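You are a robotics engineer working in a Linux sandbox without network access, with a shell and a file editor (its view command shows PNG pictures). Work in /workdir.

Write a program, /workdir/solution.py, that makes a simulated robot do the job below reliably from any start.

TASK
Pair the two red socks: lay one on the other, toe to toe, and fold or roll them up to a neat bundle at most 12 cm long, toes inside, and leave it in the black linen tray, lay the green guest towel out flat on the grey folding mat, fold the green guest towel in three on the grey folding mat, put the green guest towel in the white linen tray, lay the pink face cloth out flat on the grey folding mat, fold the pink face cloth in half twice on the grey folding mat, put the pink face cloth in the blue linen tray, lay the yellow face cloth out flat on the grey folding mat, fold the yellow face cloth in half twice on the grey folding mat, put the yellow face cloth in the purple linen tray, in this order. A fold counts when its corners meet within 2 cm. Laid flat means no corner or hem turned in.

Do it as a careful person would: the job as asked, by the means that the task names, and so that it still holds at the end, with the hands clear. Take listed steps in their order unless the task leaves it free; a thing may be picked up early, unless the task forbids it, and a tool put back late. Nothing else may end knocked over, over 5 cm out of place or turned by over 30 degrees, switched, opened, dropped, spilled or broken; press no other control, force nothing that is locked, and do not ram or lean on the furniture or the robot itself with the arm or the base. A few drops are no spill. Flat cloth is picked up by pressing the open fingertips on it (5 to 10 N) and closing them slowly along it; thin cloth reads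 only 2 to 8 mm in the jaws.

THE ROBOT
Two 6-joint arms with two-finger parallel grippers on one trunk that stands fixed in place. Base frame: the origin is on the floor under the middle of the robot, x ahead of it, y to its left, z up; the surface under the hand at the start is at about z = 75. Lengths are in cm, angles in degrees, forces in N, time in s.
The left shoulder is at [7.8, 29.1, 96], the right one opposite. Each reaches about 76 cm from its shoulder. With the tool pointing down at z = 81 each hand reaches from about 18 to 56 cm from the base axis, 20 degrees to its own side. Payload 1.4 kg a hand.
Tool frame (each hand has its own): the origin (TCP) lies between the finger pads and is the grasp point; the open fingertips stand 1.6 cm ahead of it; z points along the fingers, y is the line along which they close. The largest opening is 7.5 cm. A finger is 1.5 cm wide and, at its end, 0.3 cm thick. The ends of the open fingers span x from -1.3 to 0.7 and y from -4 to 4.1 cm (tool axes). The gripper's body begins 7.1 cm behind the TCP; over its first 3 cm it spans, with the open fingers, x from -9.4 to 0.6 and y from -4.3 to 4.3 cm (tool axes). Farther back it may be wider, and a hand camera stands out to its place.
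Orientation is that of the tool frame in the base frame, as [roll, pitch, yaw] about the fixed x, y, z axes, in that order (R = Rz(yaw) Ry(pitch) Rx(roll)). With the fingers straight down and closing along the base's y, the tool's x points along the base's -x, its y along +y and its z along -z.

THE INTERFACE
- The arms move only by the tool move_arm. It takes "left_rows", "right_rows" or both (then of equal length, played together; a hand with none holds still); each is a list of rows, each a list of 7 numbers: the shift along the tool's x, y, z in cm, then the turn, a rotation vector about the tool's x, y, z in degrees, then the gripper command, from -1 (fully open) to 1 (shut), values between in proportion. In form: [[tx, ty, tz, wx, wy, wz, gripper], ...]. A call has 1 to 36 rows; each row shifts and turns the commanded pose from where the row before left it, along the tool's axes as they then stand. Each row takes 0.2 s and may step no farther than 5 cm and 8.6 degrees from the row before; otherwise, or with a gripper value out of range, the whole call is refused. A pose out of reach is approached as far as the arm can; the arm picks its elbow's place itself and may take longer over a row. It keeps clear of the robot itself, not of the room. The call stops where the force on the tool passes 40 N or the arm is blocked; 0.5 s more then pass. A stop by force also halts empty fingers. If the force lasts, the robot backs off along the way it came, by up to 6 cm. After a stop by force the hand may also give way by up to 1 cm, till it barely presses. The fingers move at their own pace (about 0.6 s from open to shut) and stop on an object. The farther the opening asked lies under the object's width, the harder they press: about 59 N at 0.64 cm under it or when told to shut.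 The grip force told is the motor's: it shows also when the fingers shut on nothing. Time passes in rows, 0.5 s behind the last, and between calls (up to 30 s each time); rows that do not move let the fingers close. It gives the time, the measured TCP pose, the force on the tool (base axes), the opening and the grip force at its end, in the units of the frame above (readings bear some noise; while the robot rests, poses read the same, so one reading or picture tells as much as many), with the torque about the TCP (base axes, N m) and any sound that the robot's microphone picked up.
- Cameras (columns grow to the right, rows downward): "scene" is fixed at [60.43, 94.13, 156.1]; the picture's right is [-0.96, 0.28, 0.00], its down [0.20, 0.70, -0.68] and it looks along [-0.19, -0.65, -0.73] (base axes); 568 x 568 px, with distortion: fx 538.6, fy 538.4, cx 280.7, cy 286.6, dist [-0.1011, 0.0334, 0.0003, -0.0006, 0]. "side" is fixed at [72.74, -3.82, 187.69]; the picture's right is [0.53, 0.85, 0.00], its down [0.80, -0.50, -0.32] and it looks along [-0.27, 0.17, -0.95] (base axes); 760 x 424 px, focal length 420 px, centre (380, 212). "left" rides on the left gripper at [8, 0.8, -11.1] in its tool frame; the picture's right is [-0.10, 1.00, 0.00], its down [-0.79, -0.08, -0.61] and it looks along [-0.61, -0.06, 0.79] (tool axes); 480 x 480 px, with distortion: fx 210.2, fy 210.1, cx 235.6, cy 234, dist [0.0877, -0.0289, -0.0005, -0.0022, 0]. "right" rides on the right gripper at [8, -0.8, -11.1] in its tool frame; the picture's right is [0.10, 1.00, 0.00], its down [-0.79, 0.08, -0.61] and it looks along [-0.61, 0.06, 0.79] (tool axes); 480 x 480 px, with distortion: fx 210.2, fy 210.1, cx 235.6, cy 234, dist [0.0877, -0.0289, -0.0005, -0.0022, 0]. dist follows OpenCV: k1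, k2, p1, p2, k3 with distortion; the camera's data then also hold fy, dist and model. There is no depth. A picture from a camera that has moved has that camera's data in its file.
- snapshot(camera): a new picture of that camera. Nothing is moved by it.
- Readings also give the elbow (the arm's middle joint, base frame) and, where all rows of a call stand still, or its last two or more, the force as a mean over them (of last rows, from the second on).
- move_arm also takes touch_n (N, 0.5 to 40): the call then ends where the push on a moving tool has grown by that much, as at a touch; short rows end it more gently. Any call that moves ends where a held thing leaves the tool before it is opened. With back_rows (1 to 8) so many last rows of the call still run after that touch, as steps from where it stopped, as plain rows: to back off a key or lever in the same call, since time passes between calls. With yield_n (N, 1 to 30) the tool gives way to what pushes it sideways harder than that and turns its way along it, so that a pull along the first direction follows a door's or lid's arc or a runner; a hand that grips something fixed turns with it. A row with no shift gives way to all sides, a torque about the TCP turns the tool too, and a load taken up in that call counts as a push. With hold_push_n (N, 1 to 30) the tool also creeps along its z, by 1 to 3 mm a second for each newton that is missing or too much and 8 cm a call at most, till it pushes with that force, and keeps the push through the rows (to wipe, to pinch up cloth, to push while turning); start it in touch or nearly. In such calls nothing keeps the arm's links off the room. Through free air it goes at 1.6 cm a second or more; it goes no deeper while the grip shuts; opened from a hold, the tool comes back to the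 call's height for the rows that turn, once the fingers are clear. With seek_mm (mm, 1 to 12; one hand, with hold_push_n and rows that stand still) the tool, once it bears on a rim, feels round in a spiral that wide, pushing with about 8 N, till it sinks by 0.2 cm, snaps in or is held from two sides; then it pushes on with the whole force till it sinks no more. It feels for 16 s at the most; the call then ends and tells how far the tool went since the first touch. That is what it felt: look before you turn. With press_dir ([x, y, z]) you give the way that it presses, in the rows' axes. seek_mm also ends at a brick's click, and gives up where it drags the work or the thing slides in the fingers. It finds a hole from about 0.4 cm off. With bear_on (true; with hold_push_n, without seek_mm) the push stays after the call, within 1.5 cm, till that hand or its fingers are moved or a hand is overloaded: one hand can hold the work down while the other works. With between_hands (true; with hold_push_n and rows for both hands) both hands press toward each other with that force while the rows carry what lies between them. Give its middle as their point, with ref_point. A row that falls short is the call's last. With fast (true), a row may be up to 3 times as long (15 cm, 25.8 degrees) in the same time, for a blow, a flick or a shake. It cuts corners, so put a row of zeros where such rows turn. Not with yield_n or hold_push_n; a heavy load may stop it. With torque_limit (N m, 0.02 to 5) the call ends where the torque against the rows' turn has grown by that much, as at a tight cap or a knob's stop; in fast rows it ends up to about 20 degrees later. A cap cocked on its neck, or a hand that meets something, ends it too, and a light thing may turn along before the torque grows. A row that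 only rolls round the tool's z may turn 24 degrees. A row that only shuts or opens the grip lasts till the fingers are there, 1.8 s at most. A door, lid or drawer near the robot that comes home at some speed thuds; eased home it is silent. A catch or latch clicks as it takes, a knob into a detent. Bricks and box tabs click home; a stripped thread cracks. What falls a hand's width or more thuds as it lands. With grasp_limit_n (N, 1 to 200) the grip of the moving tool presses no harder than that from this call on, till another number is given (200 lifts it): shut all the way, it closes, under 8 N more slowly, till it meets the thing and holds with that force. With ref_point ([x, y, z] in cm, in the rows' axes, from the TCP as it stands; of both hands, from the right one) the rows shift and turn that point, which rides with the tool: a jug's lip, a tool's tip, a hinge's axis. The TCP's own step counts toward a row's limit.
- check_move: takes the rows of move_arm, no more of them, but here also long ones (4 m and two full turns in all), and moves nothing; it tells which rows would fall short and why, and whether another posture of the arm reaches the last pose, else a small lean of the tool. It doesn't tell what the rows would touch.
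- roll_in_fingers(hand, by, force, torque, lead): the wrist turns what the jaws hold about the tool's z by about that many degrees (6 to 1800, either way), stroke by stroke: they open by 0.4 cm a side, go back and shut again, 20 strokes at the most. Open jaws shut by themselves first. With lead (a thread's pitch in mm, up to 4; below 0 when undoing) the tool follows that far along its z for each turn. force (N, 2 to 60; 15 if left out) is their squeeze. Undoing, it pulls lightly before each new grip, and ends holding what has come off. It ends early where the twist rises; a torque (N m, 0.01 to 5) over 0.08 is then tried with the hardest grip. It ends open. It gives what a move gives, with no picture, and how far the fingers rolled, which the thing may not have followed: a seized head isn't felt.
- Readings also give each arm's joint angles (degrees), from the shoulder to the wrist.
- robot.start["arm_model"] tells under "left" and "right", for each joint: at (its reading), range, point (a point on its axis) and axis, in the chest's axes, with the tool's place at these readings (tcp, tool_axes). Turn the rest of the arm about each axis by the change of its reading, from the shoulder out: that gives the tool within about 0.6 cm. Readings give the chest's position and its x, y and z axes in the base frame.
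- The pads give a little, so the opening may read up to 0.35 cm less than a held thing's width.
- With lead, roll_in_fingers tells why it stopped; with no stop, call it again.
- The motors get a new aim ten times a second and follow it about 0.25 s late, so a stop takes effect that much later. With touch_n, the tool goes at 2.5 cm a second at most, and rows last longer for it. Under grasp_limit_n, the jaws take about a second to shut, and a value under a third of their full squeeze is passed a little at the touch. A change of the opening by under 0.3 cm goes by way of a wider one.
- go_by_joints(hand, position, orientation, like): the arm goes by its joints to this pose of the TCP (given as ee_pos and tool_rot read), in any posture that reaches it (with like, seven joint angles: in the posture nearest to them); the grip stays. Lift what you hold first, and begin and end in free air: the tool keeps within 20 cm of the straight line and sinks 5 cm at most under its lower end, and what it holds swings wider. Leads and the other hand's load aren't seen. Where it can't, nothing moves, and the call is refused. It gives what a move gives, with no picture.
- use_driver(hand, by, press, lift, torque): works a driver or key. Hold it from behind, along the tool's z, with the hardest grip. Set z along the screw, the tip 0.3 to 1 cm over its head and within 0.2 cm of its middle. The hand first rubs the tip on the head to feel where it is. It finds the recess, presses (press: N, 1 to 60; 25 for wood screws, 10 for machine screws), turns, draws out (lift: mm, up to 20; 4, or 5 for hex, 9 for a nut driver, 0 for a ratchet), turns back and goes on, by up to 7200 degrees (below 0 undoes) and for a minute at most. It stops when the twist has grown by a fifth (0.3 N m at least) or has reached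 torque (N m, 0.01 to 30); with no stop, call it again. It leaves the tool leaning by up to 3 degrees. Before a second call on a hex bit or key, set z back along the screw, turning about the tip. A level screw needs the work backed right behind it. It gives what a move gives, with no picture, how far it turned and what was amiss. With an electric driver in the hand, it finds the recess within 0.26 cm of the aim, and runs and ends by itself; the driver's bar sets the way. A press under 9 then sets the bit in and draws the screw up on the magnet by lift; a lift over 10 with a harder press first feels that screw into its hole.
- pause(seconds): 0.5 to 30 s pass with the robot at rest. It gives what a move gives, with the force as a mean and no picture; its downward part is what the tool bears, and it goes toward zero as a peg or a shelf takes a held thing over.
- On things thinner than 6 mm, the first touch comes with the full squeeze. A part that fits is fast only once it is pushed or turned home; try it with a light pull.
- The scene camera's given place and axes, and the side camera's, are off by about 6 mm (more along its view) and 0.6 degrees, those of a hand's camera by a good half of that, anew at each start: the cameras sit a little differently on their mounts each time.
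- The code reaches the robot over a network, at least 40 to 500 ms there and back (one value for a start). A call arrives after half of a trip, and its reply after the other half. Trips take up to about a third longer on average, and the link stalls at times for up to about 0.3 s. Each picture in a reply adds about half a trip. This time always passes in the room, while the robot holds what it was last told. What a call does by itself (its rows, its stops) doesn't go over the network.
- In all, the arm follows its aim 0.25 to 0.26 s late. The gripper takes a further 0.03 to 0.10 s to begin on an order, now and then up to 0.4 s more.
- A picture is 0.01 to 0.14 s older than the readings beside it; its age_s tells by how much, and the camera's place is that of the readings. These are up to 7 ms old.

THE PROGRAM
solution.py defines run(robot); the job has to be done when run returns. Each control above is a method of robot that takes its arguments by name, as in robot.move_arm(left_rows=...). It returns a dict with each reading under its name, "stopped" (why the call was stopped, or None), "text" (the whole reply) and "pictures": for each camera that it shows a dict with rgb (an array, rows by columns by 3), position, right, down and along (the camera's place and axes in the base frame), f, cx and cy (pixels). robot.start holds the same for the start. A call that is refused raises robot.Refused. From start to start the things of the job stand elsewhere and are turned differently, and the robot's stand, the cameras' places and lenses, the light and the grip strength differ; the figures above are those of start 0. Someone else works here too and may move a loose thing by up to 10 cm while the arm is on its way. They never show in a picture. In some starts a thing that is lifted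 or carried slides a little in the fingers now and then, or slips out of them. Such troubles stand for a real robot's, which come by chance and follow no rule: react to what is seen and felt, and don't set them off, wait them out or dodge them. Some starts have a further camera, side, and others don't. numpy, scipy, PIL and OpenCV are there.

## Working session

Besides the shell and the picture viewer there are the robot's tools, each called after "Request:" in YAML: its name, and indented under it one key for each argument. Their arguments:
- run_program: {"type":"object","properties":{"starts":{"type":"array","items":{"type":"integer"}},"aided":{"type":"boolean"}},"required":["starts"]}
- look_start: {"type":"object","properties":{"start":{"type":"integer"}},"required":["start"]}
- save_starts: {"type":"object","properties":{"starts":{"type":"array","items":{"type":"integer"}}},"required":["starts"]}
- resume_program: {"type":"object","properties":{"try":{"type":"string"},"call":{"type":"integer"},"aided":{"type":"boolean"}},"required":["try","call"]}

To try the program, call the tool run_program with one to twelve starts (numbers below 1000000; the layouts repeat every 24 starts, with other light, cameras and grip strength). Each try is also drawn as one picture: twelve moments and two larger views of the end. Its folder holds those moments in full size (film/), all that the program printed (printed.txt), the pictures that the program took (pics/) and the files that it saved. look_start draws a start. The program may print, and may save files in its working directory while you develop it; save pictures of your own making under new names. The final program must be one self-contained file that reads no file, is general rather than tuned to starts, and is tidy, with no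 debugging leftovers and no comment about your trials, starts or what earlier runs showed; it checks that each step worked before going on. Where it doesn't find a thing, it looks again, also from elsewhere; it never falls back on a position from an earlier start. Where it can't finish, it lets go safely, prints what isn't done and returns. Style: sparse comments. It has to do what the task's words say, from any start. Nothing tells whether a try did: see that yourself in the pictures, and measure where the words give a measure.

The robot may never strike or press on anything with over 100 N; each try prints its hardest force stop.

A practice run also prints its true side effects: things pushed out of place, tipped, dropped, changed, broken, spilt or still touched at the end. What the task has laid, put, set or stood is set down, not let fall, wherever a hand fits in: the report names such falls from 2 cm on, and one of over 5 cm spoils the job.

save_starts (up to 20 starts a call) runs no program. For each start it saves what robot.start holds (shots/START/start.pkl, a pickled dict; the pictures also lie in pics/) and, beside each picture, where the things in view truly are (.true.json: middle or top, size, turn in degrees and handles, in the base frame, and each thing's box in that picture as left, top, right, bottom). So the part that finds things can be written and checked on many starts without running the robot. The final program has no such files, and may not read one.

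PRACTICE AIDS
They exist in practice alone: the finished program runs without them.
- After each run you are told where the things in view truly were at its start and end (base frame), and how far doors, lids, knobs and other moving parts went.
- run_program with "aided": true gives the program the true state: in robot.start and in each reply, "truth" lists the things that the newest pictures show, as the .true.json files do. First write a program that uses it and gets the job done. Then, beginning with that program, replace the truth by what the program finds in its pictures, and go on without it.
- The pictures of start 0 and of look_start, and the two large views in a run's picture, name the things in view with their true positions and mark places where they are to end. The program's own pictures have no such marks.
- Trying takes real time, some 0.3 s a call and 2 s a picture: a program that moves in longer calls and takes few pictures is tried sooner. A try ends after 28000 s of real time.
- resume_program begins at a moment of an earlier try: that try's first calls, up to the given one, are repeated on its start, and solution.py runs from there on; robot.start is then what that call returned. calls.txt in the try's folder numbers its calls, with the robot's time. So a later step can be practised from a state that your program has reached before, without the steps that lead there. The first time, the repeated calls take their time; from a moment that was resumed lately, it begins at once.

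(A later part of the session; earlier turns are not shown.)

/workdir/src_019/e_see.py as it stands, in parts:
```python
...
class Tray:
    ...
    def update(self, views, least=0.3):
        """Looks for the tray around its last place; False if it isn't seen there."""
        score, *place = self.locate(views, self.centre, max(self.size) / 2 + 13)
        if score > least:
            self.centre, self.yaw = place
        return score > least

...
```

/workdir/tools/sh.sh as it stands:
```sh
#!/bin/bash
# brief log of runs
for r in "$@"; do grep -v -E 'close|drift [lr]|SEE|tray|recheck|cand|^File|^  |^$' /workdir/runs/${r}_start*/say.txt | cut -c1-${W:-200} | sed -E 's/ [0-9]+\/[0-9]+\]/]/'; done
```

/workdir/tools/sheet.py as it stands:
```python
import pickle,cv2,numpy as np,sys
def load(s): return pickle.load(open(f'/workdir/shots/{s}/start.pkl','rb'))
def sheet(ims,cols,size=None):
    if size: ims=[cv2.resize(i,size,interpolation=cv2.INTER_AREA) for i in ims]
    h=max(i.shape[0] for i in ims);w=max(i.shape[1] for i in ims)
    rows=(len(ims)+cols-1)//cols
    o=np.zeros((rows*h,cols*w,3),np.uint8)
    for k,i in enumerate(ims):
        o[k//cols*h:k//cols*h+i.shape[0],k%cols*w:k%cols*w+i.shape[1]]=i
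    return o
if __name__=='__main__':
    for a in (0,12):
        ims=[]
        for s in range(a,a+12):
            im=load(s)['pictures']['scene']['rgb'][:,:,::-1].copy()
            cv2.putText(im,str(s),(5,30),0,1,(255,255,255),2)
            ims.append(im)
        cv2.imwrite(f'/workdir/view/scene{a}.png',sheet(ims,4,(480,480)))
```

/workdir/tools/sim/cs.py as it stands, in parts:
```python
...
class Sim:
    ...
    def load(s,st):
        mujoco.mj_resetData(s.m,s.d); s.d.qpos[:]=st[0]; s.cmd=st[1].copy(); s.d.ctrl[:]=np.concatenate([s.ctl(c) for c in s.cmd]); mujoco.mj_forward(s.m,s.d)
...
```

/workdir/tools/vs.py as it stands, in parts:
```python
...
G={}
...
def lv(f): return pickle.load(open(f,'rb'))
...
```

Request:
resume_program:
  try: "012_start74"
  call: 66
  aided: true

```text
start 74: the program ran to its end; ended at 267 s after 56 calls; force stops 0; side effects: none; picture: runs/023_start74/film.png
truly, at the start (base frame, cm): linen sock top [67.1, 10.3, 75.4], turned 88.0 degrees; red sock middle [27.5, -12.9, 75.7], its own corners (two of the hem, then the upper outer ends) [[19.4, -25.0, 75.8], [33.5, -15.7, 75.8], [31.9, 1.7, 75.8], [26.3, 0.8, 76.0]], the middle of its top edge [26.2, -15.4, 75.4], 100% lying open; red sock middle [43.4, -18.3, 75.7], its own corners (two of the hem, then the upper outer ends) [[37.3, -31.5, 75.8], [49.8, -20.1, 75.8], [45.4, -3.2, 75.9], [40.0, -4.9, 76.0]], the middle of its top edge [42.5, -21.0, 75.4], 100% lying open; green guest towel middle [61.5, -11.6, 77.9], its own corners [[62.5, -4.4, 75.3], [69.8, -11.3, 75.8], [54.2, -22.8, 75.4], [65.0, -6.0, 80.0]], 21% lying open; grey folding mat top [34.0, -17.8, 75.3], turned 90.0 degrees; linen towel top [33.0, 13.7, 75.4], turned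 -90.0 degrees; pink face cloth middle [41.8, -49.9, 77.0], its own corners [[34.6, -44.4, 76.1], [39.0, -52.0, 75.3], [37.7, -60.7, 75.3], [37.8, -42.9, 76.4]], 30% lying open; linen pink top [26.0, 31.4, 75.4], turned -90.0 degrees; yellow face cloth middle [59.5, -39.8, 76.9], its own corners [[67.6, -33.7, 77.5], [67.4, -42.6, 76.5], [61.3, -52.6, 76.8], [58.9, -31.2, 75.3]], 32% lying open; linen yellow top [45.2, 31.9, 75.4], turned -87.0 degrees; white linen tray middle [33.0, 13.7, 76.5], turned -90.0 degrees; blue linen tray middle [26.0, 31.4, 76.5], turned -90.0 degrees; purple linen tray middle [45.2, 31.9, 76.5], turned -87.0 degrees
truly, at the end (base frame, cm): linen sock top [67.1, 10.3, 75.4], turned 88.0 degrees; red sock middle [68.2, 10.3, 76.9], its own corners (two of the hem, then the upper outer ends) [[70.8, 8.1, 77.5], [64.6, 14.7, 76.1], [69.5, 13.6, 75.6], [68.9, 8.0, 75.5]], the middle of its top edge [63.2, 8.4, 77.3], 43% lying open; red sock middle [68.4, 9.8, 76.9], its own corners (two of the hem, then the upper outer ends) [[70.0, 9.1, 76.5], [63.5, 14.0, 77.0], [68.3, 12.4, 75.6], [67.6, 7.2, 75.5]], the middle of its top edge [64.3, 8.2, 75.9], 33% lying open; green guest towel middle [61.5, -11.6, 77.9], its own corners [[62.5, -4.4, 75.3], [69.8, -11.3, 75.8], [54.2, -22.8, 75.4], [65.1, -6.0, 80.0]], 21% lying open; grey folding mat top [34.0, -17.8, 75.3], turned 90.0 degrees; linen towel top [33.4, 12.3, 75.4], turned -90.0 degrees; pink face cloth middle [41.5, -49.8, 77.0], its own corners [[34.6, -44.5, 76.1], [39.0, -52.0, 75.3], [37.8, -60.9, 75.2], [37.3, -42.1, 75.3]], 31% lying open; linen pink top [26.0, 31.4, 75.4], turned -90.0 degrees; yellow face cloth middle [44.2, 26.3, 77.0], its own corners [[39.4, 37.4, 76.7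], [39.9, 38.4, 75.8], [36.5, 17.6, 75.7], [37.2, 16.0, 75.7]], 48% lying open; linen yellow top [45.2, 31.9, 75.4], turned -87.0 degrees; purple linen tray middle [45.2, 31.9, 76.5], turned -87.0 degrees; white linen tray middle [33.4, 12.3, 76.5], turned -90.0 degrees; blue linen tray middle [26.0, 31.4, 76.5], turned -90.0 degrees; address label middle [37.5, 48.0, 82.5], turned -90.0 degrees; label feeder middle [40.1, 48.0, 78.7], turned -90.0 degrees; black linen tray middle [67.1, 10.3, 76.5], turned 88.0 degrees
truly, parts that move: brown carton right bottom flap turns from 90 (shut) to 0 (open) degrees: -0 at the start, -0 to -0 on the way, -0 at the end; brown carton back bottom flap turns from 90 (shut) to 0 (open) degrees: 0 at the start, 0 to 0 on the way, 0 at the end
```

```bash
cd /workdir; export OMP_NUM_THREADS=1; tools/sh.sh 023; ls runs/023_start74/v | tr '\n' ' '; python3 tools/zoom.py 4 320 13 023_74:$(ls runs/023_start74/v | grep -E 'yellow|extra|recheck' | tail -7 | cut -c1-3 | paste -sd,)
```

```text
[#4] hold left [45.1,-2.4] 401.81 -96.81 right [43.7,-22.2] 349.15 105.85
[#8] down [46.6,-1.4,75.7] [-2.5,0.5,3.4] [45.3,-22.5,75.6] [0.2,-0.1,4.3]
[#9] shut [45.6,-2.5,75.8] [-0.7,0.6,4.9] 0.5 11.5 [43.9,-22.1,75.7] [0.5,-0.4,5.7] 0.54 12.1
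[#11] taut 18.42 0.46 0.48
[#17] NOTE flat None [24.1,24.1,23.8,24.5] misfit 0.73 off 0.74 err None 0.99 77.6 [[21.7,-26.3,75.9],[45.5,-26.5,76.3],[46.5,-2.2,75.6],[22.9,-2.7,77.6]]
[#17] PLAN half 1.57 ['right','left'] [1.0,-0.0] {'short': 0.3}
[#21] down [45.3,-24.5,75.7] [1.5,0.7,4.0] [46.3,-4.9,75.9] [0.8,-1.0,1.5]
[#22] shut [43.6,-24.1,75.8] [1.8,0.6,4.7] 0.61 7.7 [44.7,-5.3,75.9] [1.3,0.3,6.0] 0.48 12.4
[#25] drift true right [0.5,-0.1] seen [0.3,-0.1]
[#25] drift true left [1.0,0.1] seen [0.9,-0.6]
[#26] over [-0.0,-0.1,0.2] [-0.5,0.7,3.2] 0.58 [0.1,-0.1,0.1] [-0.9,1.2,0.8] 0.48
[#29] NOTE half True [24.8,11.6,25.8,11.6] misfit 0.69 off 1.27 err 0.9 0.5 78.0 [[22.7,-26.2,75.7],[22.7,-25.3,76.3],[24.5,-1.5,77.6],[24.2,-1.9,76.8]]
[#29] PLAN quarter 0.25 ['right'] [-0.0,-1.0] {}
[#32] down [25.2,-25.6,76.7] [4.3,-4.1,15.4]
[#33] shut [24.9,-23.2,76.4] [0.7,-1.1,6.5] 0.51 11.2
[#35] drift true right [-0.0,-0.0] seen [-0.1,0.1]
[#36] over [0.3,0.0,0.3] [0.2,-0.4,4.3] 0.54
[#39] NOTE quarter True [12.8,12.2,11.8,13.1] misfit 0.62 off 0.81 err 2.1 0.27 79.9 [[24.2,-3.4,77.9],[24.3,-1.3,77.3],[23.9,-1.5,76.9],[23.8,-2.0,76.2]]
[#41] PLAN stow 1.11 ['left'] [-0.7,0.7] {'cbite': 5.0,'sdip': 9.0}
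[#44] down [25.5,-3.9,79.6] [-1.6,6.0,22.1]
[#45] shut [26.9,-4.7,77.1] [-1.2,4.4,6.5] 0.68 9.2
[#45] TRACK shut spread 3.6 [[-1.8,-0.3,1.0],[0.1,1.2,0.6],[-0.8,0.3,-0.8],[-3.0,2.4,-0.8]]
[#49] TRACK hang spread 23.5 [[-1.7,-1.3,0.6],[-0.7,0.6,1.4],[-13.5,-7.2,-15.9],[-13.0,-8.3,-16.5]]
[#50] in [0.0,0.4,0.1] [1.4,0.2,0.3] 0.68
[#50] TRACK laid spread 20.2 [[-1.0,-1.3,1.0],[-0.4,0.4,1.3],[-5.9,-17.5,-1.3],[-5.2,-19.1,-1.3]]
[#56] NOTE stowed False [21.7,13.1,23.1,11.1] misfit 1.97 off 10.85 err 22.56 0.48 79.5 [[38.3,37.0,76.7],[38.8,38.0,75.8],[35.4,17.2,75.7],[36.1,15.6,75.7]]
[#56] TRACK stowed spread 22.6 [[1.1,10.0,1.3],[1.6,11.0,0.4],[-1.8,-9.7,0.3],[-1.0,-11.3,0.3]]
[#56] placed -3.52 4.76 9.99
[#56] ABORT Traceback (most recent call last):
001_yellow.pkl 002_close.pkl 003_close.pkl 004_yellow.pkl 005_close.pkl 006_close.pkl 007_drift.pkl 008_yellow.pkl 009_close.pkl 010_drift.pkl 011_yellow.pkl 012_tray.pkl 013_close.pkl 014_extra.pkl 015_recheck.pkl 016_extra.pkl 017_yellow.pkl 7
```

View /workdir/view/a.png

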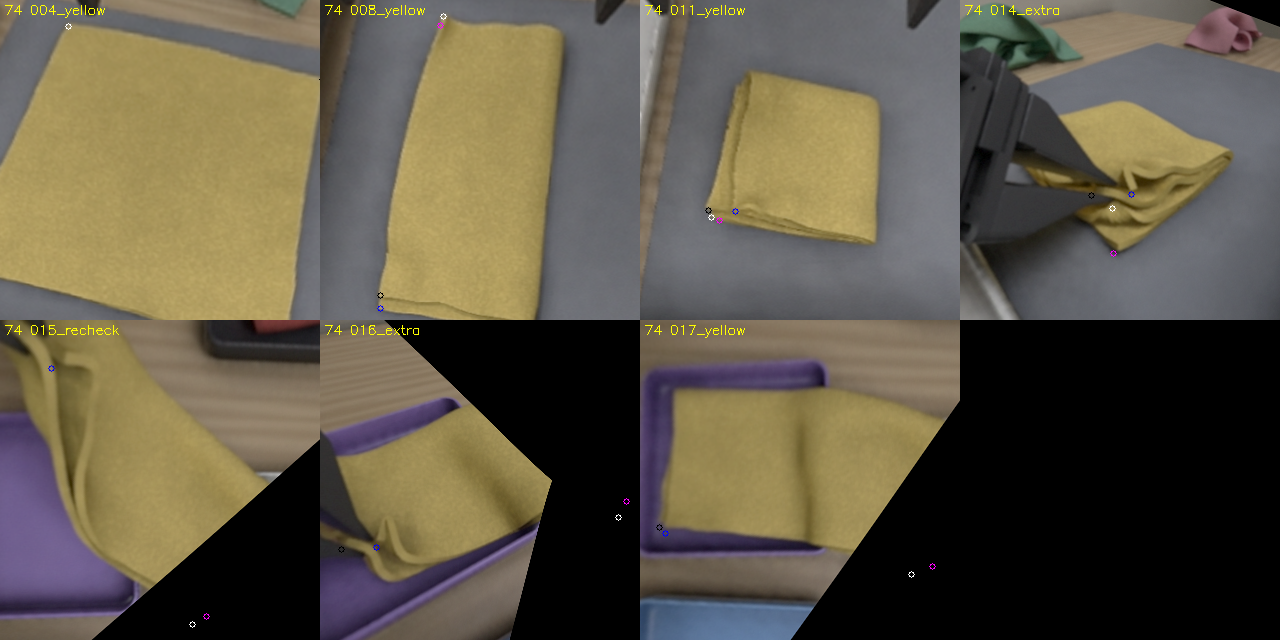

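```bash
cd /workdir; export OMP_NUM_THREADS=1; grep close runs/023_start74/say.txt | tail -1; python3 - <<'P'
import sys,pickle; sys.path.insert(0,'tools')
from vs import *
globals().update({k:v for k,v in G.items() if not k.startswith('__')})
L=[]; f=open('runs/023_start74/log.pkl','rb')
try:
    while 1: L.append(pickle.load(f))
except EOFError: pass
r=L[43][2]; R=Rotation.from_euler('xyz',r['left_tool_rot'],degrees=True).as_matrix(); p=np.array(r['left_ee_pos']); print(p,r['left_finger_gap'],r['left_contact_force'],r['left_wrist_torque']); print(np.round(R,2))
y=r['left_finger_gap']/2
for n,q in dict(tip=(0,y+.3,1.6),mid=(0.7,y+1.1,-1.1),mid2=(-2.6,y+1.1,-1.1),base=(0.7,y+2.5,-5.5),base2=(-4.5,y+2.5,-5.5),b1=(0.6,4.3,-7.1),b2=(-9.4,4.3,-7.1),b3=(-9.4,4.3,-10),cam=(8,0,-11)).items():
    print(n,*[np.round(p+R@(np.array(q)*[1,s,1]),1) for s in(1,-1)])
d=lv(glob.glob('runs/023_start74/v/013*')[0]); print(d['T']['linen towel'])
# the gripper from outside
ims=[]
for f in sorted(glob.glob('runs/023_start74/film/*'))[7:10]: print(f)
P
```

```text
[#43 242/250] close left [-0.1,-0.1] 0.0 yaw/lean 31.6 40.95
[26.03 -2.65 80.66] 7.34 [-1.6, 6.0, 22.1] [1.48, -0.37, 0.13]
[[-0.94 -0.33 -0.03]
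 [-0.21  0.65 -0.73]
 [ 0.26 -0.68 -0.69]]
tip [24.7 -1.2 76.9] [27.3 -6.4 82.3]
mid [23.8  1.1 78.4] [27.  -5.1 84.8]
mid2 [26.9  1.8 77.5] [30.1 -4.4 84. ]
base [23.5  5.2 80.4] [27.6 -2.8 88.8]
base2 [28.4  6.3 79.1] [32.5 -1.8 87.5]
b1 [24.2  5.2 82.8] [27.1 -0.4 88.6]
b2 [33.7  7.3 80.2] [36.5  1.6 86. ]
b3 [33.8  9.4 82.2] [36.6  3.8 88. ]
cam [18.8  3.7 90.3] [18.8  3.7 90.3]
{'name': 'linen towel', 'top': [33.0, 13.7, 75.4], 'size': [16.6, 29.4], 'yaw': -90.0}
runs/023_start74/film/07_226s.png
runs/023_start74/film/08_239s.png
runs/023_start74/film/09_252s.png
```

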